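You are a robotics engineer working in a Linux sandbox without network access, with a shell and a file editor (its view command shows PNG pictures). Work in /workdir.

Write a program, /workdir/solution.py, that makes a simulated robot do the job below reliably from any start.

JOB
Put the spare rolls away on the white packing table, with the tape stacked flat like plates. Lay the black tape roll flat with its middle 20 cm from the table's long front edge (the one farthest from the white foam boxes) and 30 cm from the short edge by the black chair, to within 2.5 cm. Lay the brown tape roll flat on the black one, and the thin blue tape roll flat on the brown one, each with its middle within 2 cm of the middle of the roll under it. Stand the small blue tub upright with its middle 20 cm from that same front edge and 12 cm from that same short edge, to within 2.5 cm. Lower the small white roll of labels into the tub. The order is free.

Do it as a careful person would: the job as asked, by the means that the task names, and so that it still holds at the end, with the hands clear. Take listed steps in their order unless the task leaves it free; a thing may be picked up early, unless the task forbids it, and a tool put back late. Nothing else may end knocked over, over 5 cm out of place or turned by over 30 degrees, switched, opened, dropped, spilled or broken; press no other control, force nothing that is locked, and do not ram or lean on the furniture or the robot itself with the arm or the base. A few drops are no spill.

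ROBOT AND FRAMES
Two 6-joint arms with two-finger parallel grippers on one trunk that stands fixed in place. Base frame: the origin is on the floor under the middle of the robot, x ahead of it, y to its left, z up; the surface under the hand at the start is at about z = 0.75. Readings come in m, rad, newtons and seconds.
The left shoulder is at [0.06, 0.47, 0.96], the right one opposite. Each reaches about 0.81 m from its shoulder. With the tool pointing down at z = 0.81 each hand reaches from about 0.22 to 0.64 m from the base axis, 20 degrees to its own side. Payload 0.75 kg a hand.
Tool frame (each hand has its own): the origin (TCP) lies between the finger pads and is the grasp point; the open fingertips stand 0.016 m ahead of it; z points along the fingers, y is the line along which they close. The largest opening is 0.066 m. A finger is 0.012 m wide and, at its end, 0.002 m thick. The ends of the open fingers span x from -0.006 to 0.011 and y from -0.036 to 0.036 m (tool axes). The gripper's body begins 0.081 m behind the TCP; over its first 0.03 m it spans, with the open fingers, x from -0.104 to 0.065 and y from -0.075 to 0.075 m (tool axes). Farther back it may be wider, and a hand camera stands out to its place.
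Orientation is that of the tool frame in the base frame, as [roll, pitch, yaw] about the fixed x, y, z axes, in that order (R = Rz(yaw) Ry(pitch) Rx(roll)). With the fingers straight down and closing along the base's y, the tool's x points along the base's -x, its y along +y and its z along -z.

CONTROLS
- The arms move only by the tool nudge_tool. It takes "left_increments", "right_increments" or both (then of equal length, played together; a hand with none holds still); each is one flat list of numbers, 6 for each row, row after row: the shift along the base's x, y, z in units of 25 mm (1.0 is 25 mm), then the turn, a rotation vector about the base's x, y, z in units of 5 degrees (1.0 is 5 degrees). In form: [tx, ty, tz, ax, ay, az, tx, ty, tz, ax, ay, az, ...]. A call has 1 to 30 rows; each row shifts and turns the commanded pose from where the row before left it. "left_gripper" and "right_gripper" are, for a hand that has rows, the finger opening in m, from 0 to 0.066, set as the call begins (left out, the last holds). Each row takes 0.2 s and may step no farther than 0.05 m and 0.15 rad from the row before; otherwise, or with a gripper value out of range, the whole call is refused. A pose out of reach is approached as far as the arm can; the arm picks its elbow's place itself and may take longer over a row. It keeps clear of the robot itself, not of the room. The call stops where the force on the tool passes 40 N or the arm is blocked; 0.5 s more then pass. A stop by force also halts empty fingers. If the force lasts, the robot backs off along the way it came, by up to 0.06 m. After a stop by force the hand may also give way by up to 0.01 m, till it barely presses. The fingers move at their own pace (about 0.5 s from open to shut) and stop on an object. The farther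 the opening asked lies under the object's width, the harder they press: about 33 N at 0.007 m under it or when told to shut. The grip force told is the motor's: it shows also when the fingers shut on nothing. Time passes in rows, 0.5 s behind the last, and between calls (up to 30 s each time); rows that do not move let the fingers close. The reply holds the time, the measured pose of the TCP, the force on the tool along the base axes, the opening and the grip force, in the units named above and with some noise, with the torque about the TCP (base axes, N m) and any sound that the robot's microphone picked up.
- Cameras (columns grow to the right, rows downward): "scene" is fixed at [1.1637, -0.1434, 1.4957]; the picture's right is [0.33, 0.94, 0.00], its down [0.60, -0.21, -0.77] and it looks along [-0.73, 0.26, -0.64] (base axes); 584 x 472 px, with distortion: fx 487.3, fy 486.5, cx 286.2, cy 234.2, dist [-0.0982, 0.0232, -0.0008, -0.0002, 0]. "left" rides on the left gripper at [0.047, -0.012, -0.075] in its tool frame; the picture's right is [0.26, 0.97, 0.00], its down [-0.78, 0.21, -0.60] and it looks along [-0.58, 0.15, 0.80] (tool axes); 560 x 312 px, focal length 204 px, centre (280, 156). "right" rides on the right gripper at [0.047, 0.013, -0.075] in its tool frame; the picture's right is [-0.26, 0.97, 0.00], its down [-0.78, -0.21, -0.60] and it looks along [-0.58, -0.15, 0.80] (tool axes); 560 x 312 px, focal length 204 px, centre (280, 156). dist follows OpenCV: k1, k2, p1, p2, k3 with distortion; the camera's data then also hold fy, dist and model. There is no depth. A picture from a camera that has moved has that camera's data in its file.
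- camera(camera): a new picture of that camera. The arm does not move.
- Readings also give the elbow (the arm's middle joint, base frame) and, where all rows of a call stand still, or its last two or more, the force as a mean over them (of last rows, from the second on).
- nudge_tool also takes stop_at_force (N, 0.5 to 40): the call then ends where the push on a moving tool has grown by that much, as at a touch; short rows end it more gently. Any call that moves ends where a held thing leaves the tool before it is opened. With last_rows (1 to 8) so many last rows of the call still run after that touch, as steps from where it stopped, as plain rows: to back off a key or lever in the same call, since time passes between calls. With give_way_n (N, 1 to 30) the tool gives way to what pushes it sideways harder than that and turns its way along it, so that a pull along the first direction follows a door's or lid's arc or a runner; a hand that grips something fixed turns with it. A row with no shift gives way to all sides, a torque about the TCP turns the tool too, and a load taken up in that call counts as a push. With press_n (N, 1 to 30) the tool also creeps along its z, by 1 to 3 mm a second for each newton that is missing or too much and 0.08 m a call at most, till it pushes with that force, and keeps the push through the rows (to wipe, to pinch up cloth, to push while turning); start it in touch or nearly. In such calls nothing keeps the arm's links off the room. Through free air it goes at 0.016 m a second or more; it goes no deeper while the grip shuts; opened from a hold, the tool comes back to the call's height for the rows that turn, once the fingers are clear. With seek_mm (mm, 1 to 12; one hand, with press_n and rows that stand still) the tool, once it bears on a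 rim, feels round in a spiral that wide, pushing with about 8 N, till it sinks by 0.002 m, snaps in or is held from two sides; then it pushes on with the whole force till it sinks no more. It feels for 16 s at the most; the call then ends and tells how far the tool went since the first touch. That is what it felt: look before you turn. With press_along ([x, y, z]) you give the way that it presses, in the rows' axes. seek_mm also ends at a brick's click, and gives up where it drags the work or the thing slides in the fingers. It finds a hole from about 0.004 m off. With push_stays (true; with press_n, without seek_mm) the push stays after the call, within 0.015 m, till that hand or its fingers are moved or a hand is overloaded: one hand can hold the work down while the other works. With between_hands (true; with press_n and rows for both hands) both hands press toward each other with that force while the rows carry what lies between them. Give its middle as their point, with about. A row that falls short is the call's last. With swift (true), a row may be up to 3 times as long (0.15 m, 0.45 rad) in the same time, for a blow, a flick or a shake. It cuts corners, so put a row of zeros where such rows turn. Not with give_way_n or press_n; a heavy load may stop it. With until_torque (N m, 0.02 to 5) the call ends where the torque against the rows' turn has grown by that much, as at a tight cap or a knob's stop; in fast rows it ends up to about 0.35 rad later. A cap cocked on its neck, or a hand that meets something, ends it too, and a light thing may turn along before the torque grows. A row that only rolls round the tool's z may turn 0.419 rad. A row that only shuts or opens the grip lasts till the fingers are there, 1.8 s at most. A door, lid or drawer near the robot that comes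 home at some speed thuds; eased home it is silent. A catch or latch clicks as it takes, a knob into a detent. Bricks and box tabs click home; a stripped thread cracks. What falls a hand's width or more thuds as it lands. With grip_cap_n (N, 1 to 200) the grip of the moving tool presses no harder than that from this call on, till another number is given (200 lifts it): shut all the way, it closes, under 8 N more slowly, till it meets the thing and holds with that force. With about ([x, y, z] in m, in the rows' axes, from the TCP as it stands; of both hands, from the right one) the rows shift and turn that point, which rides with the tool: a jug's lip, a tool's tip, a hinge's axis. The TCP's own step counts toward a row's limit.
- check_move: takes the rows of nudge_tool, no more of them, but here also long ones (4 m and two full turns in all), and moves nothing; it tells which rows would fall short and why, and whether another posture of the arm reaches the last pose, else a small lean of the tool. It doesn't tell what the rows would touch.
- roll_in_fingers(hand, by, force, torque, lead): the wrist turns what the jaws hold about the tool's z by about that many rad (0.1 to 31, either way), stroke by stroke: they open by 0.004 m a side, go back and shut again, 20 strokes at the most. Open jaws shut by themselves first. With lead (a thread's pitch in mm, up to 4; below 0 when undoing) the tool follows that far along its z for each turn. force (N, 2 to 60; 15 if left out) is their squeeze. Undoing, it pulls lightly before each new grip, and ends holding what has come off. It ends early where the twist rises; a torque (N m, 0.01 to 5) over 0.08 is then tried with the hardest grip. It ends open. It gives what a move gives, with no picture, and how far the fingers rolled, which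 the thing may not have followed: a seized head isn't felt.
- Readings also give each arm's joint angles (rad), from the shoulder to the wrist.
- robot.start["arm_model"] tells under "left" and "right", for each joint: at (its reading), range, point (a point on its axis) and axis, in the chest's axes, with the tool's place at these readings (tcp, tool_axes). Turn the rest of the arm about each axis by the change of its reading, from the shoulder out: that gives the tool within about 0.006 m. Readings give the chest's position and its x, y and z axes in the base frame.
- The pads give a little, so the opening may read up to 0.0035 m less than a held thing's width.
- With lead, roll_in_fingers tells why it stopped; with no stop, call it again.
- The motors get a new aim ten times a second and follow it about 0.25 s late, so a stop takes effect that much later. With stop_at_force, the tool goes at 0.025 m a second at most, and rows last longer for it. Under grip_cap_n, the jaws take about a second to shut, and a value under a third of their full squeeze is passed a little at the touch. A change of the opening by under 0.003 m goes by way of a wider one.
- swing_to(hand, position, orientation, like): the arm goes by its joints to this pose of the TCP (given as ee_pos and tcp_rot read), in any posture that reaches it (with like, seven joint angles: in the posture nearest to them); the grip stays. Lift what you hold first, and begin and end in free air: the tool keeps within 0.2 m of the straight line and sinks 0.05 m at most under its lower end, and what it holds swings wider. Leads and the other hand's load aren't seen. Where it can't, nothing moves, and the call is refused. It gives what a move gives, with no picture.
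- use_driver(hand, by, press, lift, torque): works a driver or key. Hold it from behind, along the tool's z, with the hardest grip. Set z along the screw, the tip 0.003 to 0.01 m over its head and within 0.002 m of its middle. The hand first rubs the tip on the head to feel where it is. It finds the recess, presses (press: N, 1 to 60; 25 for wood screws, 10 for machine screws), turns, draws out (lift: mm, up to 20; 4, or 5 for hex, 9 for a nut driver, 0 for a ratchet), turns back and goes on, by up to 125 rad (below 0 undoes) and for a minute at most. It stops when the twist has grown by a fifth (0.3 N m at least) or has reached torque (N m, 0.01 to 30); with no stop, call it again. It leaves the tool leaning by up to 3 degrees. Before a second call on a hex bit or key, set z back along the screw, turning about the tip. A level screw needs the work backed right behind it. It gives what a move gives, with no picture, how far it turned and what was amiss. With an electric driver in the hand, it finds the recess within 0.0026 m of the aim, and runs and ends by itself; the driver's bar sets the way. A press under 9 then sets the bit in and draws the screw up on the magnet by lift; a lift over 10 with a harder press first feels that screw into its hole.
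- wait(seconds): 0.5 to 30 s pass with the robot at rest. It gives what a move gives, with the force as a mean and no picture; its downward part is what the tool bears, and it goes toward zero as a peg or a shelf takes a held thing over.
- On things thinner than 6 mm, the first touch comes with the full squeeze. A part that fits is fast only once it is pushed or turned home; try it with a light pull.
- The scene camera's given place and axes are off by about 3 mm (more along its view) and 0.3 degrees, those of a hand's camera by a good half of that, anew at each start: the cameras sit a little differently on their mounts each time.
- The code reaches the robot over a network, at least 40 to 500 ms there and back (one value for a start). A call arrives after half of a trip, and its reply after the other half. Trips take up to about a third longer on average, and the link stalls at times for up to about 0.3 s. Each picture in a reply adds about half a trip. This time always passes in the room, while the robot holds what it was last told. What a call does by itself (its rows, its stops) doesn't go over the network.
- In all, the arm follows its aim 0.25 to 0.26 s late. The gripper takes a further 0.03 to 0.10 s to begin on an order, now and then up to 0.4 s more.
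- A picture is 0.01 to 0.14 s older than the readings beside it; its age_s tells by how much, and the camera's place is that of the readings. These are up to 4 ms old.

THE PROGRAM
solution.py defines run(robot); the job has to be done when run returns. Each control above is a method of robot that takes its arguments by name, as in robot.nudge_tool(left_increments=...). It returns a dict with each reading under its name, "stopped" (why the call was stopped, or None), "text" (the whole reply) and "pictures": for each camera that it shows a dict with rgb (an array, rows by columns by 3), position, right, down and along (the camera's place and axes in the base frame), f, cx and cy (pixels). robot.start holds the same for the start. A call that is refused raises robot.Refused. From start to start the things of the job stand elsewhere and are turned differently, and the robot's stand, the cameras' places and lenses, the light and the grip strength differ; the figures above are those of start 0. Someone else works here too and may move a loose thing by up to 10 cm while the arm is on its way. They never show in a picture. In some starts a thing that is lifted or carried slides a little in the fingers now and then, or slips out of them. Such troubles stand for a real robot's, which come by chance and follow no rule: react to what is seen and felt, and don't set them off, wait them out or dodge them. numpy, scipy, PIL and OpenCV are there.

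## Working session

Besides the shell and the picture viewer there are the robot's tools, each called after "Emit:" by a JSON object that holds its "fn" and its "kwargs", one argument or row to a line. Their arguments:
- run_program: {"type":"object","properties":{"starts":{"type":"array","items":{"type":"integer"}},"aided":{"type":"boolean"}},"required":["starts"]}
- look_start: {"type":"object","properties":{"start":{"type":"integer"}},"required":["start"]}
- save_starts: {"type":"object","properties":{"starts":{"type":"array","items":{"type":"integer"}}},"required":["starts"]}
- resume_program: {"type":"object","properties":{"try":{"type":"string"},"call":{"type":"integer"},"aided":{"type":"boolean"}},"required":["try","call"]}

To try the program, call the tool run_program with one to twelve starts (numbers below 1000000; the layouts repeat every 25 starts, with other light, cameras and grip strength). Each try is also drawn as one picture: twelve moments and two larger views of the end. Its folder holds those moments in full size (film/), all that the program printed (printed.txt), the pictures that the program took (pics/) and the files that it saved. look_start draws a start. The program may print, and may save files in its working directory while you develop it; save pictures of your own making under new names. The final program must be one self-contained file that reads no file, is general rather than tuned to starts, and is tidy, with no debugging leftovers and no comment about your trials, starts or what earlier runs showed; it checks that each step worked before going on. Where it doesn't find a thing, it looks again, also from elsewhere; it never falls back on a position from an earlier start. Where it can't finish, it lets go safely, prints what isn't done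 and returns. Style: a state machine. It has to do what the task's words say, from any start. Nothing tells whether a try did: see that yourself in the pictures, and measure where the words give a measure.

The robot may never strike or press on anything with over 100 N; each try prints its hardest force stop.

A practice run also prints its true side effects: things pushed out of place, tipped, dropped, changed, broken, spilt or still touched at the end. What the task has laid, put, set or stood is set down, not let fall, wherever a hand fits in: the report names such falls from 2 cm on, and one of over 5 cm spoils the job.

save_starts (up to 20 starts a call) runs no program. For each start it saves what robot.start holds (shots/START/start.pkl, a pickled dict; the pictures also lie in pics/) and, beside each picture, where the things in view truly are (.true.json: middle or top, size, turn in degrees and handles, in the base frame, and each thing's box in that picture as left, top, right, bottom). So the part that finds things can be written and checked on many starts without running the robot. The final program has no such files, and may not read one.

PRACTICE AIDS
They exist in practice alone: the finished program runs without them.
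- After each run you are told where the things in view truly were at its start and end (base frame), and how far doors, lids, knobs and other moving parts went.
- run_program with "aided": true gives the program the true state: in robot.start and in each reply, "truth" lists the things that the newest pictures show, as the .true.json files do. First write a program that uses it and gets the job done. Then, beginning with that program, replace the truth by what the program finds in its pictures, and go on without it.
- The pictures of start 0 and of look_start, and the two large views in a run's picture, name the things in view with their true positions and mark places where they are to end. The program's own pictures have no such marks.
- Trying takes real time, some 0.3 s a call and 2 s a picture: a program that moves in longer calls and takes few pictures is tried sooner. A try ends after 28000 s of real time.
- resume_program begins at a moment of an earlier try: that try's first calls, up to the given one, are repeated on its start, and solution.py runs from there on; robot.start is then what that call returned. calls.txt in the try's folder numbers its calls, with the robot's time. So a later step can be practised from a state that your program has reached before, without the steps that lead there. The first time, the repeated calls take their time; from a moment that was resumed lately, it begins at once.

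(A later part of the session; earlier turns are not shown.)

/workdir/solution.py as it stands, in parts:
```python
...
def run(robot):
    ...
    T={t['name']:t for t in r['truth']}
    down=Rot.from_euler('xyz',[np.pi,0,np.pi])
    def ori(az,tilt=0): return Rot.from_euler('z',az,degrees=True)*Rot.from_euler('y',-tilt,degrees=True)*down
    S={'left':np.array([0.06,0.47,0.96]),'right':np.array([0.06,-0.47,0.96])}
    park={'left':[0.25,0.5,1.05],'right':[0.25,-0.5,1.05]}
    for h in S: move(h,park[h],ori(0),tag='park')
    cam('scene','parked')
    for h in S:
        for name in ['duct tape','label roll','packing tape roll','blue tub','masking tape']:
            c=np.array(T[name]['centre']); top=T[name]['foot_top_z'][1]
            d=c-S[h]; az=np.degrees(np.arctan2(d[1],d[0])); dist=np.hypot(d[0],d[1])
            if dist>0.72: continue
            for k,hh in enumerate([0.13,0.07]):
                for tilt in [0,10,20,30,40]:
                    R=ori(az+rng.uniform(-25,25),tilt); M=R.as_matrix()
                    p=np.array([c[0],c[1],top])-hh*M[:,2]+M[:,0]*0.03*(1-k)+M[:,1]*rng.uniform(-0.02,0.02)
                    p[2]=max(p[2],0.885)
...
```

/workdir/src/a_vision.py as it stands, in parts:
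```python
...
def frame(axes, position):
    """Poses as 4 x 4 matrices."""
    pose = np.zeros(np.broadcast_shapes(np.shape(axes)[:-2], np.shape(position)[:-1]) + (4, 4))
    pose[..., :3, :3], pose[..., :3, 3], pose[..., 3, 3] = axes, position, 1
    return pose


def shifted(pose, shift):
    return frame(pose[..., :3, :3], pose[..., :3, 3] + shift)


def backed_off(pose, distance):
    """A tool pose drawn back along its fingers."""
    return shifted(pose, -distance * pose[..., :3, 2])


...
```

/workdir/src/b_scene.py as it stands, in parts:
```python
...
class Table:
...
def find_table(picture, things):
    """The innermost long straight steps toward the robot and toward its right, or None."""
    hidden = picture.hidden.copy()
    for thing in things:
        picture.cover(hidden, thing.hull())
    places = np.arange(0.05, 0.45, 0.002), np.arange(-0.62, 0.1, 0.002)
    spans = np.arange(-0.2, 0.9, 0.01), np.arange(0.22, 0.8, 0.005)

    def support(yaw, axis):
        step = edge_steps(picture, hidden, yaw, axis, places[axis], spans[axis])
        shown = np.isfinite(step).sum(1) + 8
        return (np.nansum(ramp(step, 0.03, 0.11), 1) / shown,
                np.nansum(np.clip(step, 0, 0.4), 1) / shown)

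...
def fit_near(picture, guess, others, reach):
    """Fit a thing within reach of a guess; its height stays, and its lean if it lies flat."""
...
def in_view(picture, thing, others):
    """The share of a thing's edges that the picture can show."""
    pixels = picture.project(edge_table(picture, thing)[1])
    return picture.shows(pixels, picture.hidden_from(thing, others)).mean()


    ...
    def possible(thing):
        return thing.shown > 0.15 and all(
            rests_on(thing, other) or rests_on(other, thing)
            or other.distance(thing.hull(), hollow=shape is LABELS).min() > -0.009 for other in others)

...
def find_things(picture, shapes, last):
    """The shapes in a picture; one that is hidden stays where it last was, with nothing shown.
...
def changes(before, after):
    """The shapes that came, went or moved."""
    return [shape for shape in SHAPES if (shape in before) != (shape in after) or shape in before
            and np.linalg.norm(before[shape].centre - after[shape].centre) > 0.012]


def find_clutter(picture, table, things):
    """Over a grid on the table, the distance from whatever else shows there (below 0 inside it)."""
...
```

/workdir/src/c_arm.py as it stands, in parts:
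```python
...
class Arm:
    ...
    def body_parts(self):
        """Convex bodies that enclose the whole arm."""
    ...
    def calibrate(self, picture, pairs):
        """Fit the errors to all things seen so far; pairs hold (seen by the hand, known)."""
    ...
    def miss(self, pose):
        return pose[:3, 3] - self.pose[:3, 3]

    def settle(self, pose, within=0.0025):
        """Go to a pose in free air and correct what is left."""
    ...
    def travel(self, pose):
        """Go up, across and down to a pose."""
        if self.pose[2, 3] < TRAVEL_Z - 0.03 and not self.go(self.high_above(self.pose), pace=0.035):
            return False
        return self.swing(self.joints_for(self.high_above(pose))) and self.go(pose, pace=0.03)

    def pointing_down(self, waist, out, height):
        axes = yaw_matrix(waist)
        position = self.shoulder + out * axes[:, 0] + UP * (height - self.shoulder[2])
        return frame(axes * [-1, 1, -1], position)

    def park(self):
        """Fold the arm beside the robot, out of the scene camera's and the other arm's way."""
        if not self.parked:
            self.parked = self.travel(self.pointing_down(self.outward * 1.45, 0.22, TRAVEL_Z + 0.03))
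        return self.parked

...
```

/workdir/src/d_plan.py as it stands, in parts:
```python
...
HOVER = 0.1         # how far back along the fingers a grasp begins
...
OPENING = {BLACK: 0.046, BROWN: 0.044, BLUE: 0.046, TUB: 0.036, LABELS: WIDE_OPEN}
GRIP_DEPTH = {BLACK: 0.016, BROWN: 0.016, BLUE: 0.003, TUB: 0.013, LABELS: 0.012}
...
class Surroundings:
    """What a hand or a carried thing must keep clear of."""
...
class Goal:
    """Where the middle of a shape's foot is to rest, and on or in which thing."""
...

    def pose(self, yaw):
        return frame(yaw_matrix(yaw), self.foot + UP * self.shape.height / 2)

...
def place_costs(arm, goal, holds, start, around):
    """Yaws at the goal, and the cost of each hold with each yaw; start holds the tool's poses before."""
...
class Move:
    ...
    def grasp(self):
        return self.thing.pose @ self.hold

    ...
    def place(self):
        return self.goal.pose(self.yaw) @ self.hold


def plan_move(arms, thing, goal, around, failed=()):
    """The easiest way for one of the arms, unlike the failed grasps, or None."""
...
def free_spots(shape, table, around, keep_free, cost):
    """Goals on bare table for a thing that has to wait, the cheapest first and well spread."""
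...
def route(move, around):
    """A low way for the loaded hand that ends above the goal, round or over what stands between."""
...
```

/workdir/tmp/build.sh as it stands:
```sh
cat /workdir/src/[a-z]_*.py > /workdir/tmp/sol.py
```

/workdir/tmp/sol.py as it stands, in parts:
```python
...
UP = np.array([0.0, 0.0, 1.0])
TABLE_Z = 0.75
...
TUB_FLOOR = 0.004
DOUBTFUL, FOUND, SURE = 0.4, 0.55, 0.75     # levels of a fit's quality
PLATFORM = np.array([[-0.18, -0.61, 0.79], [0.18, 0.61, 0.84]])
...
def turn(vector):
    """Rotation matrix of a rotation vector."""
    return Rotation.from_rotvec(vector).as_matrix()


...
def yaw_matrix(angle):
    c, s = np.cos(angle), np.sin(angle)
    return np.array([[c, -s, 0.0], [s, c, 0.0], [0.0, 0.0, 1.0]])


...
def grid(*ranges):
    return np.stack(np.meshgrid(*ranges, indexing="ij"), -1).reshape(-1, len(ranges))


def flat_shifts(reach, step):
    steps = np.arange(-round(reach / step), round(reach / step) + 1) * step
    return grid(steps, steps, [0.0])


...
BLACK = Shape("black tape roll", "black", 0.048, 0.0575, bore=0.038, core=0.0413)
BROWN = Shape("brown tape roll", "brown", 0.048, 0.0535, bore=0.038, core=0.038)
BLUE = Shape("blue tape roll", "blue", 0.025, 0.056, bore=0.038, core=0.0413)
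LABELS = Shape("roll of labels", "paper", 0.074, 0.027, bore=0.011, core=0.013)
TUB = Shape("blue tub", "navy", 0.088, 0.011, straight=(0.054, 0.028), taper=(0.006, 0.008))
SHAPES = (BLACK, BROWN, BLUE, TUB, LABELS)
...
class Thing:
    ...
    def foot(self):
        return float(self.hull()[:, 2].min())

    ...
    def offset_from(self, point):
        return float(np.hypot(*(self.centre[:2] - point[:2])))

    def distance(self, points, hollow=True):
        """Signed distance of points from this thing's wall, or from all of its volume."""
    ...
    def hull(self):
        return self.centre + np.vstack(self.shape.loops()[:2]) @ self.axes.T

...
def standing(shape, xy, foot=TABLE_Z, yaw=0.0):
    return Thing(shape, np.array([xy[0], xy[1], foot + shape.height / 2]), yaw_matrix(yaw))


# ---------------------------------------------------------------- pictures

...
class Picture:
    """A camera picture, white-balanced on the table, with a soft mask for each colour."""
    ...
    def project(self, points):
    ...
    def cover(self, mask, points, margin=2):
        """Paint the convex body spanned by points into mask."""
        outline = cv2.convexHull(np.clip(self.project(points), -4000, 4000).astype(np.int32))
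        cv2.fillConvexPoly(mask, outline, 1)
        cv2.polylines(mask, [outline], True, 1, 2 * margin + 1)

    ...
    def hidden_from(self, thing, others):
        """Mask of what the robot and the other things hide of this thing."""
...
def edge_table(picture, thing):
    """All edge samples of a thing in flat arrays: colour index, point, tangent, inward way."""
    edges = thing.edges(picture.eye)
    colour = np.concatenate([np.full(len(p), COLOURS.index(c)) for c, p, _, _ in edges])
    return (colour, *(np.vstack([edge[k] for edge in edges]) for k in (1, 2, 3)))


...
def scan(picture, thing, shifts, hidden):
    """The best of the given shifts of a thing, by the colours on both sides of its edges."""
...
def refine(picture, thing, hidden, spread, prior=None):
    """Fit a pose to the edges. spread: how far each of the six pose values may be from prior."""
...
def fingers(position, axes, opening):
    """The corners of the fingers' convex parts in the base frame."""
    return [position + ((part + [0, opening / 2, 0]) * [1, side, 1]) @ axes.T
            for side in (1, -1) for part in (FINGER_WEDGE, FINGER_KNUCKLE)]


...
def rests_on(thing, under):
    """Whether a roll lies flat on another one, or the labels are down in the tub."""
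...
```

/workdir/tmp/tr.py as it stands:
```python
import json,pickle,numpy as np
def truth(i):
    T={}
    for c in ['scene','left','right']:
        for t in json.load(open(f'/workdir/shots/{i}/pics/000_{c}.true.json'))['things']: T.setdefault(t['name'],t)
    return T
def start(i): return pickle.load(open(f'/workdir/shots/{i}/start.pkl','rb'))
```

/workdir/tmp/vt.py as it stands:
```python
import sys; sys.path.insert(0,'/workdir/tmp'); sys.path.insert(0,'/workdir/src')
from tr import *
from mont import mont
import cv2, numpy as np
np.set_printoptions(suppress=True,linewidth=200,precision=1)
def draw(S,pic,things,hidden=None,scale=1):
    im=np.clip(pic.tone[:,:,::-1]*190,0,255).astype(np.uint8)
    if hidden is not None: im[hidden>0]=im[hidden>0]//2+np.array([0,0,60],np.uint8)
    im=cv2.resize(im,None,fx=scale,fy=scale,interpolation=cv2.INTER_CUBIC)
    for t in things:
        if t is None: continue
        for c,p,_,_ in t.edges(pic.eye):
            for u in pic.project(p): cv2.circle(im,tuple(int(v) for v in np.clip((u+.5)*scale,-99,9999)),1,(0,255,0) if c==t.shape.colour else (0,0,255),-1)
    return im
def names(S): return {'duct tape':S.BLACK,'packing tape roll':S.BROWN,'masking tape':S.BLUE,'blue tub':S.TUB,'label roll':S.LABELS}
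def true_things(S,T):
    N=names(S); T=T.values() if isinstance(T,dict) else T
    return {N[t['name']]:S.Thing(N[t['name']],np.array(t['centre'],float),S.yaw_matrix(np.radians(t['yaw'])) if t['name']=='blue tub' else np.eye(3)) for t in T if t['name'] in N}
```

```bash
cd /workdir && python - <<'EOF'
b=open('/workdir/src/b_scene.py').read()
b=b.replace('''    hidden = picture.hidden.copy()
    for thing in things:
        picture.cover(hidden, thing.hull())
    places''','''    hidden = picture.hidden.copy()
    for body in [grid(*PLATFORM.T)] + [thing.hull() for thing in things]:
        picture.cover(hidden, body)
    places''')
b=b.replace('''    for thing in things:
        picture.cover(hidden, thing.hull(), 5)
''','''    for body in [grid(*PLATFORM.T)] + [thing.hull() for thing in things]:
        picture.cover(hidden, body, 5)
''')
b+='''

def fit_close_up(picture, guess, others, shifts, height_spread, lean_spread):
    """Fit a thing to a hand camera's picture, with its height and lean left somewhat free."""
    hidden = picture.hidden_from(guess, others)
    yaw_spread = lean_spread if guess.shape.is_round else 0.1
    spread = [0.02, 0.02, height_spread, lean_spread, lean_spread, yaw_spread]
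    rough = scan(picture, guess, shifts, hidden)
    return refine(picture, refine(picture, rough, hidden, spread), hidden, spread, rough)
'''
open('/workdir/src/b_scene.py','w').write(b)
EOF
cat > src/e_job.py <<'EOF'


# ---------------------------------------------------------------- the job

ORDER = (BLACK, BROWN, TUB, LABELS, BLUE)
ON_TABLE = {BLACK: (0.20, 0.30), TUB: (0.20, 0.12)}     # from the front edge and the short edge
SUPPORT = {BROWN: BLACK, BLUE: BROWN, LABELS: TUB}
ALLOWED_MISS = {BLACK: 0.016, TUB: 0.018, BROWN: 0.014, BLUE: 0.014}
MOST_TRIES = 8          # to move one thing
MOST_SET_DOWNS = 6      # with one grip


def lies_over(other, thing):
    """Whether other has to go before thing can be lifted."""
    above = other.hull()[other.hull()[:, 2] > thing.top - 0.012]
    above[:, 2] = thing.centre[2]
    return rests_on(other, thing) or (other.top > thing.top and other.lean + other.foot > TABLE_Z + 0.02
                                      and np.any(thing.distance(above, hollow=False) < -0.004))


class Job:
    """The state machine. Each state does one step, checks it and returns the next state."""

    def __init__(self, robot):
        self.robot = robot
        self.arms = [Arm(robot, side) for side in ("left", "right")]
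        self.things = {}        # all that rest, by shape
        self.table = None
        self.clutter = np.ones((1, 1))
        self.move = None
        self.held = None        # the shape in the hand
        self.set_downs = 0
        self.tries = Counter()
        self.failed_grasps = []

    # -- seeing

    def others(self, shape):
        return [thing for thing in self.things.values() if thing.shape is not shape]

    def surroundings(self):
        return Surroundings(list(self.things.values()), self.clutter)

    def in_hand(self):
        return self.move.thing.at(self.move.arm.pose @ np.linalg.inv(self.move.hold))

    def scene_picture(self):
        picture = Picture(self.robot.camera(camera="scene")["pictures"]["scene"])
        for arm in self.arms:
            for part in arm.body_parts():
                picture.cover(picture.hidden, part, 3)
        return picture

    def scene_changed(self):
        """Look whether something was moved while the arm was on its way."""
        picture = self.scene_picture()
        if self.held:
            picture.cover(picture.hidden, self.in_hand().hull(), 6)
        seen = [shape for shape, thing in self.things.items()
                if thing.shown and in_view(picture, thing, self.others(shape)) > 0.5]
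        found = find_things(picture, seen, self.things)
        changed = changes(self.things, found)
        self.things = {shape: thing if shape in changed else self.things[shape]
                       for shape, thing in found.items()}
        return bool(changed)

    def look(self, arm, picture=None):
        """A hand camera's picture, after the arm was calibrated on the known things in it."""
        picture = picture or arm.picture()
        reach = 0.016 if arm.sightings else 0.04
        pairs = []
        for shape, known in self.things.items():
            others = self.others(shape)
            near = np.linalg.norm(known.centre - picture.eye) < 0.4
            if near and known.shown and known.lean < 0.1 and in_view(picture, known, others) > 0.45:
                seen = fit_close_up(picture, known, others, flat_shifts(reach, 0.004), 0.012, 0.06)
                if seen.quality > 0.65 and seen.offset_from(known.centre) < 1.2 * reach:
                    pairs.append((seen, known))
        arm.calibrate(picture, pairs)
        return picture

    def locate(self, picture, known):
        """Where a hand camera's picture shows a resting thing, or None if it is not about there."""
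        freedom = (0.01, 0.15) if known.lean > 0.1 else (0.003, 0.008)
        seen = fit_close_up(picture, known, self.others(known.shape), flat_shifts(0.02, 0.004), *freedom)
        return seen if seen.quality > 0.5 and seen.offset_from(known.centre) < 0.02 else None

    def grip_is_right(self):
        shape = self.move.thing.shape
        width = 2 * shape.radius if shape is LABELS else shape.wall
        return -0.007 < self.move.arm.gap - width < 0.006

    def check_hold(self):
        """Measure how the thing sits in the fingers. The picture taken, or None if it is gone."""
        move, arm = self.move, self.move.arm
        picture = arm.picture()
        tool, guess = arm.pose, self.in_hand()
        slides = grid(np.arange(-0.012, 0.013, 0.004), [0.0], np.arange(-0.008, 0.025, 0.004)) @ tool[:3, :3].T
        fits = []
        for pivot in np.radians([0, 15, -15, 30, -30]):
            turned = guess.moved(turn(pivot * tool[:3, 1]), tool[:3, 3])
            fits.append(fit_close_up(picture, turned, [], slides, 0.01, 0.1))
            if fits[0].quality > SURE:
                break
        seen = max(fits, key=lambda fit: fit.quality)
        if seen.quality > FOUND:
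            move.hold = np.linalg.inv(seen.pose) @ tool
        if not self.grip_is_right() or (self.held is TUB and seen.quality < DOUBTFUL):
            return None
        picture.cover(picture.hidden, self.in_hand().hull(), 4)
        return picture

    # -- knowing what is left to do

    def goal_for(self, shape):
        """Where a shape is to end, or None while what it is to rest on is not in place."""
        if shape in ON_TABLE:
            goal = Goal(shape, self.table.spot(*ON_TABLE[shape]))
            if shape is TUB and LABELS in self.things:
                ends = np.array([goal.foot, self.things[LABELS].centre])
                ways = min((ends - arm.shoulder for arm in self.arms), key=lambda w: np.linalg.norm(w, axis=1).max())
                goal.best_yaw = np.arctan2(ways[0, 1], ways[0, 0]) + np.pi / 2
            return goal
        return Goal.upon(shape, self.things[SUPPORT[shape]]) if self.is_placed(SUPPORT[shape]) else None

    def is_placed(self, shape):
        thing, goal = self.things.get(shape), self.table and self.goal_for(shape)
        if not thing or not goal:
            return False
        if shape is LABELS:
            return rests_on(thing, goal.under)
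        return (thing.lean < 0.1 and abs(thing.foot - goal.foot[2]) < 0.012
                and thing.offset_from(goal.foot) < ALLOWED_MISS[shape])

    def on_top_of(self, thing):
        return [other for other in self.others(thing.shape) if lies_over(other, thing)]

    def in_the_way(self, goal):
        """The things that take up the room at a goal."""
        room = standing(goal.shape, goal.foot, goal.foot[2] + 0.004, self.table.yaw + np.pi / 2)
        points = np.vstack([room.hull(), room.hull() * [1, 1, 0] + UP * room.centre[2], room.centre])
        return [other for other in self.others(goal.shape)
                if not (goal.under and other.centre[2] <= goal.under.centre[2] and other.foot < goal.under.foot + 0.002
                        and (other.shape is goal.under.shape or other.top < goal.foot[2]))
                and min(other.distance(points, hollow=False).min(), room.distance(other.hull(), hollow=False).min()) < 0.008]

    def plan(self, thing, goal):
        poses = [thing]
        if thing.shape.is_round and thing.lean > 1.2:
            poses.append(replace(thing, axes=thing.axes * [1, -1, -1]))
        moves = (plan_move(self.arms, pose, goal, self.surroundings(), self.failed_grasps) for pose in poses)
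        return min(filter(None, moves), key=lambda move: move.cost, default=None)

    def waiting_spots(self, shape, near):
        """Free places close to some points that leave the goals free."""
        keep_free = [Goal(s, self.table.spot(*spot)).thing(yaw) for s, spot in ON_TABLE.items()
                     for yaw in (0, np.pi / 2) if s is not shape]
        return free_spots(shape, self.table, self.surroundings(), keep_free,
                          lambda spots: sum(np.linalg.norm(spots - point, axis=1) ** 2 for point in near) ** 0.5)

    def plan_aside(self, thing, goal=None):
        """A move to a free spot; with a goal, to one from which that goal can then be reached."""
        near = [thing.centre] + ([goal.foot] * 2 if goal else [])
        for spot in self.waiting_spots(thing.shape, near):
            move = self.plan(thing, spot)
            if move and (not goal or self.plan(spot.thing(move.yaw), goal)):
                return move
        return None

    def possible_moves(self):
        """Moves straight to a goal first, then those that make one possible."""
        may_move = [shape for shape in ORDER if shape in self.things and self.tries[shape] < MOST_TRIES]
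        due = [(self.things[shape], self.goal_for(shape)) for shape in may_move
               if self.goal_for(shape) and not self.is_placed(shape)]
        for thing, goal in due:
            if not self.on_top_of(thing) + self.in_the_way(goal):
                yield self.plan(thing, goal) or self.plan_aside(thing, goal)
        for thing, goal in due:
            close = [other for other in self.others(thing.shape) if not self.is_placed(other.shape)
                     and other.distance(thing.hull(), hollow=False).min() < 0.05]
            for other in self.on_top_of(thing) + self.in_the_way(goal) or close:
                while self.on_top_of(other):
                    other = max(self.on_top_of(other), key=lambda upper: upper.top)
                if other.shape in may_move:
                    yield self.plan_aside(other)

    def aim_held(self, goals):
        """Take the first of the goals at which the hand can set down what it holds."""
        move = self.move
        for goal in goals:
            if goal and not self.in_the_way(goal):
                yaws, cost = place_costs(move.arm, goal, move.hold[None], move.arm.pose[None], self.surroundings())
                if np.isfinite(cost.min()):
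                    move.goal, move.yaw = goal, yaws[np.argmin(cost)]
                    return True
        return False

    def unseen(self):
        return [shape for shape in SHAPES if shape not in self.things or not self.things[shape].shown]

    # -- the states

    def survey(self):
        """With the arms parked, find the things and the table."""
        for arm in self.arms:
            if not (arm.park() or arm.park()):
                return self.finish
        for _ in range(2):
            picture = self.scene_picture()
            self.things = find_things(picture, SHAPES, self.things)
            self.table = self.table or find_table(picture, self.things.values())
            if self.table:
                self.clutter = find_clutter(picture, self.table, self.things.values())
                if not self.unseen():
                    return self.choose
        return self.search

    def search(self):
        """Look with the hand cameras for what the scene camera does not show."""
        missing = self.unseen()
        for arm in self.arms:
            for waist, out in ((0.9, 0.3), (1.1, 0.48), (0.55, 0.48), (0.2, 0.3)):
                if self.table and not missing:
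                    break
                arm.travel(arm.pointing_down(-arm.outward * waist, out, TRAVEL_Z))
                picture = self.look(arm)
                found = find_things(picture, missing, self.things)
                for shape in [shape for shape in missing if shape in found]:
                    if found[shape].shown and found[shape].quality > FOUND:
                        self.things[shape] = replace(found[shape], shown=0.0)
                        missing.remove(shape)
                self.table = self.table or find_table(picture, self.things.values())
            arm.park()
        return self.choose if self.table else self.finish

    def choose(self):
        self.move = next(filter(None, self.possible_moves()), None)
        if not self.move:
            return self.finish
        self.tries[self.move.thing.shape] += 1
        return self.approach

    def approach(self):
        move = self.move
        arrived = move.arm.grip(OPENING[move.thing.shape]) and move.arm.travel(backed_off(move.grasp, HOVER))
        return self.descend if arrived and not self.scene_changed() else self.withdraw

    def descend(self):
        """Bring the fingers round the thing, with a look before each stage and one at the end."""
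        move, arm = self.move, self.move.arm
        shape = move.thing.shape
        tips_above = (GRIP_DEPTH[shape] + 0.03) / max(-move.hold[2, 2], 0.5)
        for _ in range(7):
            seen = self.locate(self.look(arm), self.things[shape])
            if not seen:
                return self.withdraw
            move.thing = seen
            aside, across, ahead = arm.miss(move.grasp) @ move.grasp[:3, :3]
            in_line = max(abs(aside), abs(across)) < (0.003 if shape is LABELS else 0.005)
            if in_line and abs(ahead) < 0.004:
                return self.grip
            if ahead > tips_above + 0.01 or (not in_line and ahead > 0.02):
                moved = arm.settle(backed_off(move.grasp, tips_above))
            else:
                moved = arm.go(move.grasp, pace=0.01, free=False)
                moved = moved and arm.miss(move.grasp) @ move.grasp[:3, 2] < 0.009 and arm.settle(move.grasp)
            if not moved:
                break
        self.failed_grasps.append(move.grasp)
        return self.withdraw

    def grip(self):
        move, arm = self.move, self.move.arm
        arm.grip(0.0)
        if not self.grip_is_right():
            self.failed_grasps.append(move.grasp)
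            return self.release
        centred = shifted(arm.pose, arm.pose[:3, 1] * (arm.miss(move.grasp) @ arm.pose[:3, 1]))
        move.hold = np.linalg.inv(move.thing.pose) @ centred
        self.held, self.set_downs = move.thing.shape, 0
        del self.things[self.held]
        return self.lift

    def lift(self):
        arm = self.move.arm
        arm.go(shifted(arm.pose, UP * 0.03), pace=0.01)
        return self.carry if self.check_hold() else self.lost

    def carry(self):
        """Take the thing to its goal or, if that is no longer fit for it, to a free spot."""
        move = self.move
        self.set_downs += 1
        goals = [self.goal_for(self.held) if move.goal.final else move.goal]
        if self.set_downs > MOST_SET_DOWNS / 2 or not self.aim_held(goals):
            spots = self.waiting_spots(self.held, [self.in_hand().centre])
            if self.set_downs > MOST_SET_DOWNS or not self.aim_held(spots):
                return self.put_back
        arrived = move.arm.go(*route(move, self.surroundings()), pace=0.03)
        if not arrived:
            return self.carry if self.check_hold() else self.lost
        return self.align

    def align(self):
        """Above the goal, check the grip and what the thing is to rest on."""
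        move, arm = self.move, self.move.arm
        picture = self.check_hold()
        if not picture:
            return self.lost
        if self.scene_changed():
            return self.carry
        under = move.goal.under
        if under and in_view(self.look(arm, picture), under, self.others(under.shape)) > 0.3:
            seen = self.locate(picture, under)
            if seen:
                move.goal = Goal.upon(self.held, seen)
        above = under.top if under else TABLE_Z
        if not arm.settle(shifted(move.place, UP * (above + 0.014 - move.goal.foot[2]))):
            return self.rise
        return self.lower

    def lower(self):
        """Go down in small steps till the hand falls behind its aim: the thing then rests."""
        move, arm = self.move, self.move.arm
        for height in (0.005, -0.002, -0.007, -0.012, -0.017):
            target = shifted(move.place, UP * height)
            moved = arm.go(target, pace=0.008, free=False)
            if not self.grip_is_right():
                return self.lost
            if height < 0 and -arm.miss(target)[2] > 0.004 or not moved:
                return self.check_rest if -arm.miss(move.place)[2] < 0.012 else self.rise
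        return self.rise

    def rise(self):
        """The thing did not come to rest where it should: lift it and look again."""
        move, arm = self.move, self.move.arm
        top = move.goal.under.top if move.goal.under else TABLE_Z
        arm.go(shifted(arm.pose, UP * max(top + 0.03 - self.in_hand().foot, 0.015)), pace=0.01)
        if not self.check_hold():
            return self.lost
        self.scene_changed()
        return self.carry

    def check_rest(self):
        """Before letting go of a tape roll, measure with the scene camera where it lies."""
        move, arm = self.move, self.move.arm
        if move.goal.final and self.held in TAPES and self.set_downs < 3:
            goal = self.goal_for(self.held)
            seen = fit_near(self.scene_picture(), move.goal.thing(), self.others(self.held), 0.025)
            if seen.quality > SURE and seen.shown > 0.5 and seen.offset_from(goal.foot) > 0.007:
                self.set_downs += 1
                move.goal.foot = move.goal.foot + (goal.foot - seen.centre) * [1, 1, 0]
                arm.go(shifted(arm.pose, UP * 0.012), pace=0.008)
                return self.lower if arm.settle(shifted(move.place, UP * 0.012)) else self.rise
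        return self.release

    def put_back(self):
        """There is no place for the thing: take it back to where it was picked up."""
        move, arm = self.move, self.move.arm
        move.goal = Goal(self.held, move.thing.centre - UP * (move.thing.centre[2] - move.thing.foot), final=False)
        above = shifted(move.grasp, UP * max(arm.pose[2, 3] - move.grasp[2, 3], 0.02))
        arm.go(above)
        arm.go(shifted(move.grasp, -0.003 * UP), pace=0.008, free=False)
        return self.release

    def release(self):
        move, arm = self.move, self.move.arm
        if self.held:
            self.things[self.held] = move.goal.thing(move.yaw)
            self.held = None
        arm.grip(OPENING[move.thing.shape])
        return self.withdraw

    def lost(self):
        """The thing slipped out; the next survey looks for it."""
        self.held = None
        self.move.arm.grip(OPENING[self.move.thing.shape])
        return self.withdraw

    def withdraw(self):
        arm = self.move.arm
        if arm.pose[2, 3] < TRAVEL_Z - 0.08:
            arm.go(backed_off(arm.pose, 0.06), pace=0.015)
        return self.survey

    def finish(self):
        for shape in ORDER:
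            if not self.is_placed(shape):
                why = "is not in its place" if shape in self.things and self.table else "or the table was not found"
                print(f"Not done: the {shape.name} {why}.")
        return None


def run(robot):
    job = Job(robot)
    state = job.survey
    while state:
        state = state()
EOF
python - <<'EOF'
s=open('/workdir/src/d_plan.py').read()
s=s.replace('''    def pose(self, yaw):
        return frame(yaw_matrix(yaw), self.foot''','''    @classmethod
    def upon(cls, shape, under):
        rise = TUB_FLOOR - TUB.height / 2 if under.shape is TUB else under.shape.height / 2
        return cls(shape, under.centre + UP * rise, under)

    def pose(self, yaw):
        return frame(yaw_matrix(yaw), self.foot''')
open('/workdir/src/d_plan.py','w').write(s)
EOF
cat > tmp/t11.py <<'EOF'
# offline planning with the scene survey of the saved starts
from vt import *
import sol as S, time, sys
class R:
    def __init__(s,i): s.start=start(i)
    def camera(s,camera): return s.start
for i in [int(a) for a in sys.argv[1:]] or range(25):
    job=S.Job(R(i)); T=truth(i); TT=true_things(S,T); t0=time.time()
    pic=S.Picture(start(i)['pictures']['scene'])
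    job.things=S.find_things(pic,S.SHAPES,{}); job.table=S.find_table(pic,job.things.values())
    pic=job.scene_picture(); job.clutter=S.find_clutter(pic,job.table,job.things.values())
    out=[' '.join(f'{t.quality:.2f}' for t in job.things.values())]
    for k in range(9):
        if job.choose()==job.finish: break
        m=job.move; g=m.grasp; p=m.place
        out.append(f"{m.thing.shape.colour}{'' if m.goal.final else '*ASIDE*'} {m.arm.side[0]} {m.cost:.1f} t{np.degrees(np.arccos(-g[2,2])):.0f}")
        job.things[m.thing.shape]=S.replace(m.goal.thing(m.yaw),shown=1)
    job.finish()
    print(i,' | '.join(out),round(time.time()-t0,1))
EOF
cd tmp && sh build.sh && time python t11.py
```

```text
0 0.93 0.85 0.94 0.81 0.96 | black l 0.9 t20 | brown r 0.0 t0 | navy r 0.9 t20 | paper r 0.1 t0 | blue l 1.0 t30 2.3
1 0.79 0.62 0.91 0.79 0.95 | black l 0.0 t0 | brown r 0.5 t0 | navy r 0.3 t11 | paper r 0.1 t0 | blue l 0.3 t20 2.7
2 0.87 0.93 0.78 0.66 0.96 | black l 0.0 t0 | brown r 0.0 t0 | navy r 0.9 t20 | paper r 0.3 t0 | blue l 0.2 t10 2.6
3 0.89 0.90 0.78 0.68 0.96 | black l 0.0 t0 | brown l 0.1 t10 | navy r 0.9 t20 | paper r 0.9 t20 | blue l 0.1 t0 4.0
4 0.85 0.84 0.93 0.73 0.96 | black l 0.0 t0 | brown l 0.4 t20 | navy r 0.3 t11 | paper r 0.6 t10 | blue l 0.3 t10 5.2
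5 0.93 0.89 0.94 0.86 0.96 | black l 0.0 t0 | brown r 0.1 t0 | navy r 1.0 t20 | paper r 0.1 t0 | blue l 0.7 t20 2.9
6 0.88 0.91 0.91 0.83 0.96 | black l 0.1 t0 | brown l 0.0 t0 | navy l 0.7 t20 | paper l 1.0 t20 | blue l 0.1 t0 2.8
7 0.90 0.89 0.92 0.85 0.96 | black l 0.1 t0 | brown r 0.0 t0 | navy r 0.3 t11 | paper r 0.3 t10 | blue l 0.4 t20 3.9
8 0.72 0.86 0.66 0.84 0.96 | black l 0.0 t0 | brown l 0.2 t10 | navy r 2.5 t30 | paper r 0.9 t10 | blue l 0.3 t20 3.1
9 0.93 0.92 0.87 0.92 0.96 | black l 0.1 t10 | brown l 0.0 t0 | navy l 0.5 t20 | paper l 1.4 t10 | blue l 0.0 t0 3.7
10 0.95 0.92 0.88 0.86 0.89 | black l 0.0 t0 | brown l 0.1 t10 | navy r 0.2 t11 | paper r 1.2 t10 | blue l 0.1 t10 3.7
11 0.86 0.91 0.86 0.70 0.96 | black l 0.1 t0 | brown l 0.1 t0 | navy r 1.1 t20 | paper r 0.9 t20 | blue l 0.1 t10 2.5
12 0.91 0.94 0.82 0.76 0.93 | black l 0.1 t0 | brown l 0.0 t0 | navy l 0.5 t20 | paper l 0.9 t20 | blue l 0.1 t10 3.3
13 0.92 0.81 0.69 0.78 0.94 | black l 0.1 t10 | brown l 0.0 t0 | navy l 0.5 t20 | paper l 0.9 t20 | blue l 0.0 t0 2.8
14 0.89 0.95 0.93 0.80 0.96 | black l 0.0 t0 | brown l 0.1 t10 | navy l 2.2 t40 | paper r 0.7 t20 | blue l 0.1 t10 2.3
15 0.88 0.84 0.93 0.76 0.96 | black l 0.0 t0 | brown r 0.3 t0 | navy r 0.1 t4 | paper r 0.7 t10 | blue l 0.1 t0 4.1
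16 0.85 0.65 0.88 0.75 0.96 | black l 0.1 t0 | brown r 0.1 t0 | navy r 1.0 t20 | paper r 0.1 t0 | blue l 0.3 t20 2.7
17 0.88 0.87 0.93 0.61 0.96 | black l 0.1 t0 | brown r 0.3 t10 | navy r 1.4 t20 | paper r 0.3 t10 | blue l 0.4 t20 5.1
18 0.86 0.86 0.82 0.75 0.94 | black l 0.1 t0 | brown l 0.5 t20 | navy r 0.2 t11 | paper r 0.2 t10 | blue l 1.5 t30 2.7
19 0.93 0.88 0.87 0.92 0.96 | black l 0.1 t0 | brown r 0.0 t0 | navy r 1.0 t20 | paper r 0.1 t0 | blue l 0.4 t20 4.6
20 0.88 0.93 0.86 0.75 0.96 | black l 0.1 t0 | brown r 0.0 t0 | navy r 2.5 t30 | paper r 0.2 t0 | blue l 0.2 t10 3.8
21 0.87 0.85 0.83 0.73 0.96 | black l 0.1 t10 | brown l 0.0 t0 | navy l 1.5 t30 | paper r 1.4 t20 | blue l 0.1 t0 3.9
22 0.86 0.78 0.89 0.81 0.96 | black l 0.0 t0 | brown r 0.3 t10 | navy r 0.1 t4 | paper r 0.2 t10 | blue l 0.1 t10 2.2
23 0.94 0.94 0.88 0.69 0.96 | black l 0.1 t0 | brown l 0.1 t10 | navy r 0.8 t20 | paper r 0.7 t20 | blue l 1.1 t30 4.6
24 0.89 0.85 0.83 0.77 0.96 | black l 0.1 t0 | brown l 0.0 t0 | navy r 0.1 t4 | paper r 6.2 t20 | blue l 0.1 t10 2.9
real	1m25.298s
user	1m24.911s
sys	0m0.384s
```

```bash
cd /workdir && cat > src/dev.py <<'EOF'


# ======================================================== development hooks
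import pickle, time as _time, traceback
np.set_printoptions(suppress=True, linewidth=200, precision=1)
_NAMES = {'duct tape': BLACK, 'packing tape roll': BROWN, 'masking tape': BLUE, 'blue tub': TUB, 'label roll': LABELS}
_D = dict(t=0.0, truth={}, n=0, pics=0, log=[])
class _Robot:
    def __init__(s, robot):
        s.r = robot; s.start = robot.start; s.note(robot.start)
    def note(s, r):
        _D['t'] = r.get('time_s', _D['t'])
        for t in r.get('truth', []) or []:
            if t['name'] in _NAMES: _D['truth'][_NAMES[t['name']]] = t
    def nudge_tool(s, **k):
        r = s.r.nudge_tool(**k); s.note(r); _D['n'] += 1; _D['last'] = r
        if r['stopped']: print('   STOPPED call', _D['n'], r['stopped'])
        for line in r['text'].splitlines():
            if 'sound' in line.lower() or 'heard' in line.lower(): print('   SOUND call', _D['n'], line)
        return r
    def wait(s, **k):
        r = s.r.wait(**k); s.note(r); _D['n'] += 1
        return r
    def camera(s, **k):
        r = s.r.camera(**k); s.note(r); _D['n'] += 1
        return r
def _err(t):
    tr = _D['truth'].get(t.shape)
    return f"{t.shape.colour} q{t.quality:.2f} s{t.shown:.2f} l{np.degrees(t.lean):.0f} " + (str((t.centre - tr['centre']) * 1000) + f" tl{tr['tilt']}" if tr else str(t.centre * 1000))
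def _wrap(cls, name, after):
    f = getattr(cls, name)
    def g(self, *a, **k):
        r = f(self, *a, **k); after(self, r, *a, **k); return r
    g.__name__ = name
    setattr(cls, name, g)
def _draw(pic, things, tag):
    im = np.clip(pic.tone[:, :, ::-1] * 190, 0, 255).astype(np.uint8)
    im[pic.hidden > 0] = im[pic.hidden > 0] // 4 * 3 + np.array([0, 0, 50], np.uint8)
    for t in things:
        if t is None: continue
        for u in pic.project(edge_table(pic, t)[1]): cv2.circle(im, tuple(int(v) for v in np.clip(u + .5, -99, 9999)), 1, (0, 255, 0), -1)
    cv2.imwrite(f"d{_D['n']:03d}_{tag}.jpg", im)
_wrap(Arm, 'go', lambda s, r, *p, **k: print(f"     go#{_D['n']} miss", s.miss(p[-1]) * 1000, 'F', np.array(_D['last'][s.side + '_force']), f'gap {s.gap*1000:.1f}', '' if k.get('free', True) else 'contact?'))
_wrap(Arm, 'calibrate', lambda s, r, pic, pairs: print('     calib', [f"{a.shape.colour} {a.quality:.2f} {np.linalg.norm(a.centre-b.centre)*1000:.0f}" for a, b in pairs], np.degrees(s.errors[:6]), s.errors[6:] * 1000))
def _loc(s, r, pic, known):
    print(f"     locate#{_D['n']}", _err(r) if r else None, (r.centre - known.centre) * 1000 if r else ''); _draw(pic, [r or known], 'loc')
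_wrap(Job, 'locate', _loc)
_fcu = fit_close_up
def fit_close_up(pic, *a):
    r = _fcu(pic, *a); _D['fit'] = (pic, r); return r
def _hold(s, r):
    pic, fit = _D['fit']; print(f"     hold#{_D['n']}", bool(r), _err(fit), np.linalg.inv(s.move.hold)[:3, 3] * 1000, np.degrees(np.linalg.inv(s.move.hold)[:2, 2]), f'gap {s.move.arm.gap*1000:.1f}'); _draw(pic, [fit], 'hold')
_wrap(Job, 'check_hold', _hold)
_ft = find_things
def find_things(pic, shapes, last):
    r = _ft(pic, shapes, last)
    print(f"     find#{_D['n']}", ' | '.join(_err(r[s]) if s in r else s.colour + ' MISSING' for s in shapes), [s.colour for s in changes(last, r)]); _draw(pic, r.values(), 'find')
    return r
def run(robot):
    job = Job(_Robot(robot)); state = job.survey
    try:
        while state:
            t0 = _time.process_time(); name = state.__name__
            print(f"{_D['t']:.0f}s #{_D['n']} {name}")
            state = state()
            if name == 'choose' and job.move:
                m = job.move; print('   ', m.thing.shape.name, m.arm.side, 'final' if m.goal.final else 'ASIDE', f'cost {m.cost:.2f} tilt {np.degrees(np.arccos(-m.grasp[2,2])):.0f}', m.thing.centre * 1000, m.goal.foot * 1000)
    except Exception:
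        traceback.print_exc(); print(traceback.format_exc())
EOF
cat > tmp/dev.sh <<'EOF'
cat /workdir/src/[a-z]_*.py > /workdir/tmp/sol.py; cat /workdir/tmp/sol.py /workdir/src/dev.py > /workdir/solution.py
EOF
sh tmp/dev.sh
```

```text
(no output)
```

Emit:
{"fn": "run_program", "kwargs": {
  "starts": [0],
  "aided": true
}}

```text
start 0: the program ran to its end; ended at 433 s after 276 calls; force stops 0; side effects: none; picture: runs/006_start0/film.png
truly, at the start (base frame, m): duct tape middle [0.32, 0.118, 0.774], turned 5.0 degrees; front packing table strip top [0.365, 0.247, 0.75], turned -90.0 degrees; packing tape roll middle [0.292, -0.143, 0.774], turned 92.0 degrees; masking tape middle [0.589, 0.04, 0.762], turned -173.0 degrees; blue tub middle [0.615, -0.132, 0.794], turned -90.0 degrees; label roll middle [0.311, -0.018, 0.787], turned 172.0 degrees; marker pen middle [0.368, 0.4, 0.759], turned -90.0 degrees
truly, at the end (base frame, m): duct tape middle [0.436, -0.06, 0.774], turned -19.0 degrees; front packing table strip top [0.365, 0.247, 0.75], turned -90.0 degrees; packing tape roll middle [0.438, -0.059, 0.822], turned 83.0 degrees; masking tape middle [0.437, -0.06, 0.858], turned -173.0 degrees; blue tub middle [0.429, -0.242, 0.794], turned -44.0 degrees; label roll middle [0.311, -0.018, 0.787], turned 172.0 degrees
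4 -1.3] F [ 3.7 -1.6  4.2] gap 45.6 
     find#248 brown q0.81 s0.85 l0 [-4.9 11.3  0. ] tl0 | blue q0.94 s1.00 l0 [-3.9 11.4  0.5] tl0 | navy q0.93 s1.00 l0 [-2.8 10.6 -0. ] tl0 | paper q0.96 s1.00 l0 [-6.2 11.4  0. ] tl0 []
397s #248 descend
     calib ['blue 0.93 10'] [0.3 0.2 0.1 0.5 1.  2.2] [-6.9  8.4]
     locate#249 blue q0.91 s0.89 l0 [-4.3 10.7  0.2] tl0 [-0.4 -0.7 -0.3]
     go#250 miss [-2.8 -1.4  1.4] F [-18.1  13.3   4.2] gap 45.6 
     go#251 miss [-0.2  1.1  1.6] F [0.5 1.  0.9] gap 45.6 
     calib ['blue 0.89 1'] [0.3 0.1 0.1 0.4 1.  2.2] [-7.1  8.6]
     locate#252 blue q0.89 s0.73 l0 [-4.1 10.7  0.5] tl0 [-0.2 -0.6 -0. ]
     go#253 miss [ 2.9 -0.3 -0.7] F [-19.9  16.    5.3] gap 45.6 contact?
     go#254 miss [ 3.3  0.4 -0.5] F [-11.    7.7   3.3] gap 45.6 
     go#255 miss [ 0.3 -0.8  0.5] F [-21.1  15.5   4.9] gap 45.6 
     calib ['blue 0.82 1'] [0.3 0.1 0.1 0.4 1.  2.3] [-7.2  8.6]
     locate#256 blue q0.82 s0.57 l0 [-4.1 10.8  0.6] tl0 [-0.2 -0.6  0.1]
404s #256 grip
406s #257 lift
     go#258 miss [-1.6  1.   1.4] F [ 25.5 -18.9  -7.9] gap 16.9 
     hold#259 True blue q0.83 s0.40 l0 [-4.3 11.3  0.1] tl0 [ 3.5 48.5  8.4] [-28.5  -0.3] gap 16.9
408s #259 carry
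     go#260 miss [ 1.  -1.4  4.2] F [ 15.4 -21.5  -3.8] gap 16.9 
412s #260 align
     hold#261 True blue q0.80 s0.40 l0 [-3.7 10.3  0.5] tl0 [ 3.2 48.5  8. ] [-28.4  -0.4] gap 16.9
     find#262 navy q0.95 s1.00 l0 [-2.9 10.6 -0. ] tl0 []
     calib [] [0.3 0.1 0.1 0.4 1.  2.3] [-7.2  8.6]
     go#263 miss [-0.9 -0.9 -4.8] F [ 2.9 -2.1  4.7] gap 16.9 
     go#264 miss [ 0.5  1.7 -2. ] F [-13.7  17.6  -0.9] gap 16.9 
     go#265 miss [-0.1  0.4  1.2] F [ 14.1 -18.5  -3.9] gap 16.9 
416s #265 lower
     go#266 miss [ 0.9 -0.5 -1.1] F [-1.5  2.9  3. ] gap 16.9 contact?
     go#267 miss [ 1.   1.1 -2.9] F [ 4.4 -5.9  7.9] gap 16.9 contact?
     go#268 miss [-0.2  2.1 -8.2] F [ 5.9 -8.7 12. ] gap 17.1 contact?
419s #268 check_rest
419s #269 release
420s #270 withdraw
     go#271 miss [-1.2 -0.6  0.2] F [ 11.2 -17.9  -2.6] gap 45.9 
422s #271 survey
     go#272 miss [-2.6  0.4 -3.1] F [ 0.2 -0.1 -6.8] gap 45.9 
     go#275 miss [1.7 0.4 4.1] F [2.2 0.2 4.6] gap 45.9 
     find#276 black q0.90 s0.27 l0 [-4.6 11.  -0. ] tl0 | brown q0.56 s0.23 l0 [-4.3 11.4 -0. ] tl0 | blue q0.87 s0.80 l0 [-5.  10.8  0.5] tl0 | navy q0.94 s1.00 l0 [-2.9 10.6 -0. ] tl0 | paper q0.95 s0.74 l0 [-6.4 11.5  0. ] tl0 []
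432s #276 choose
432s #276 finish
Not done: the roll of labels is not in its place.
```

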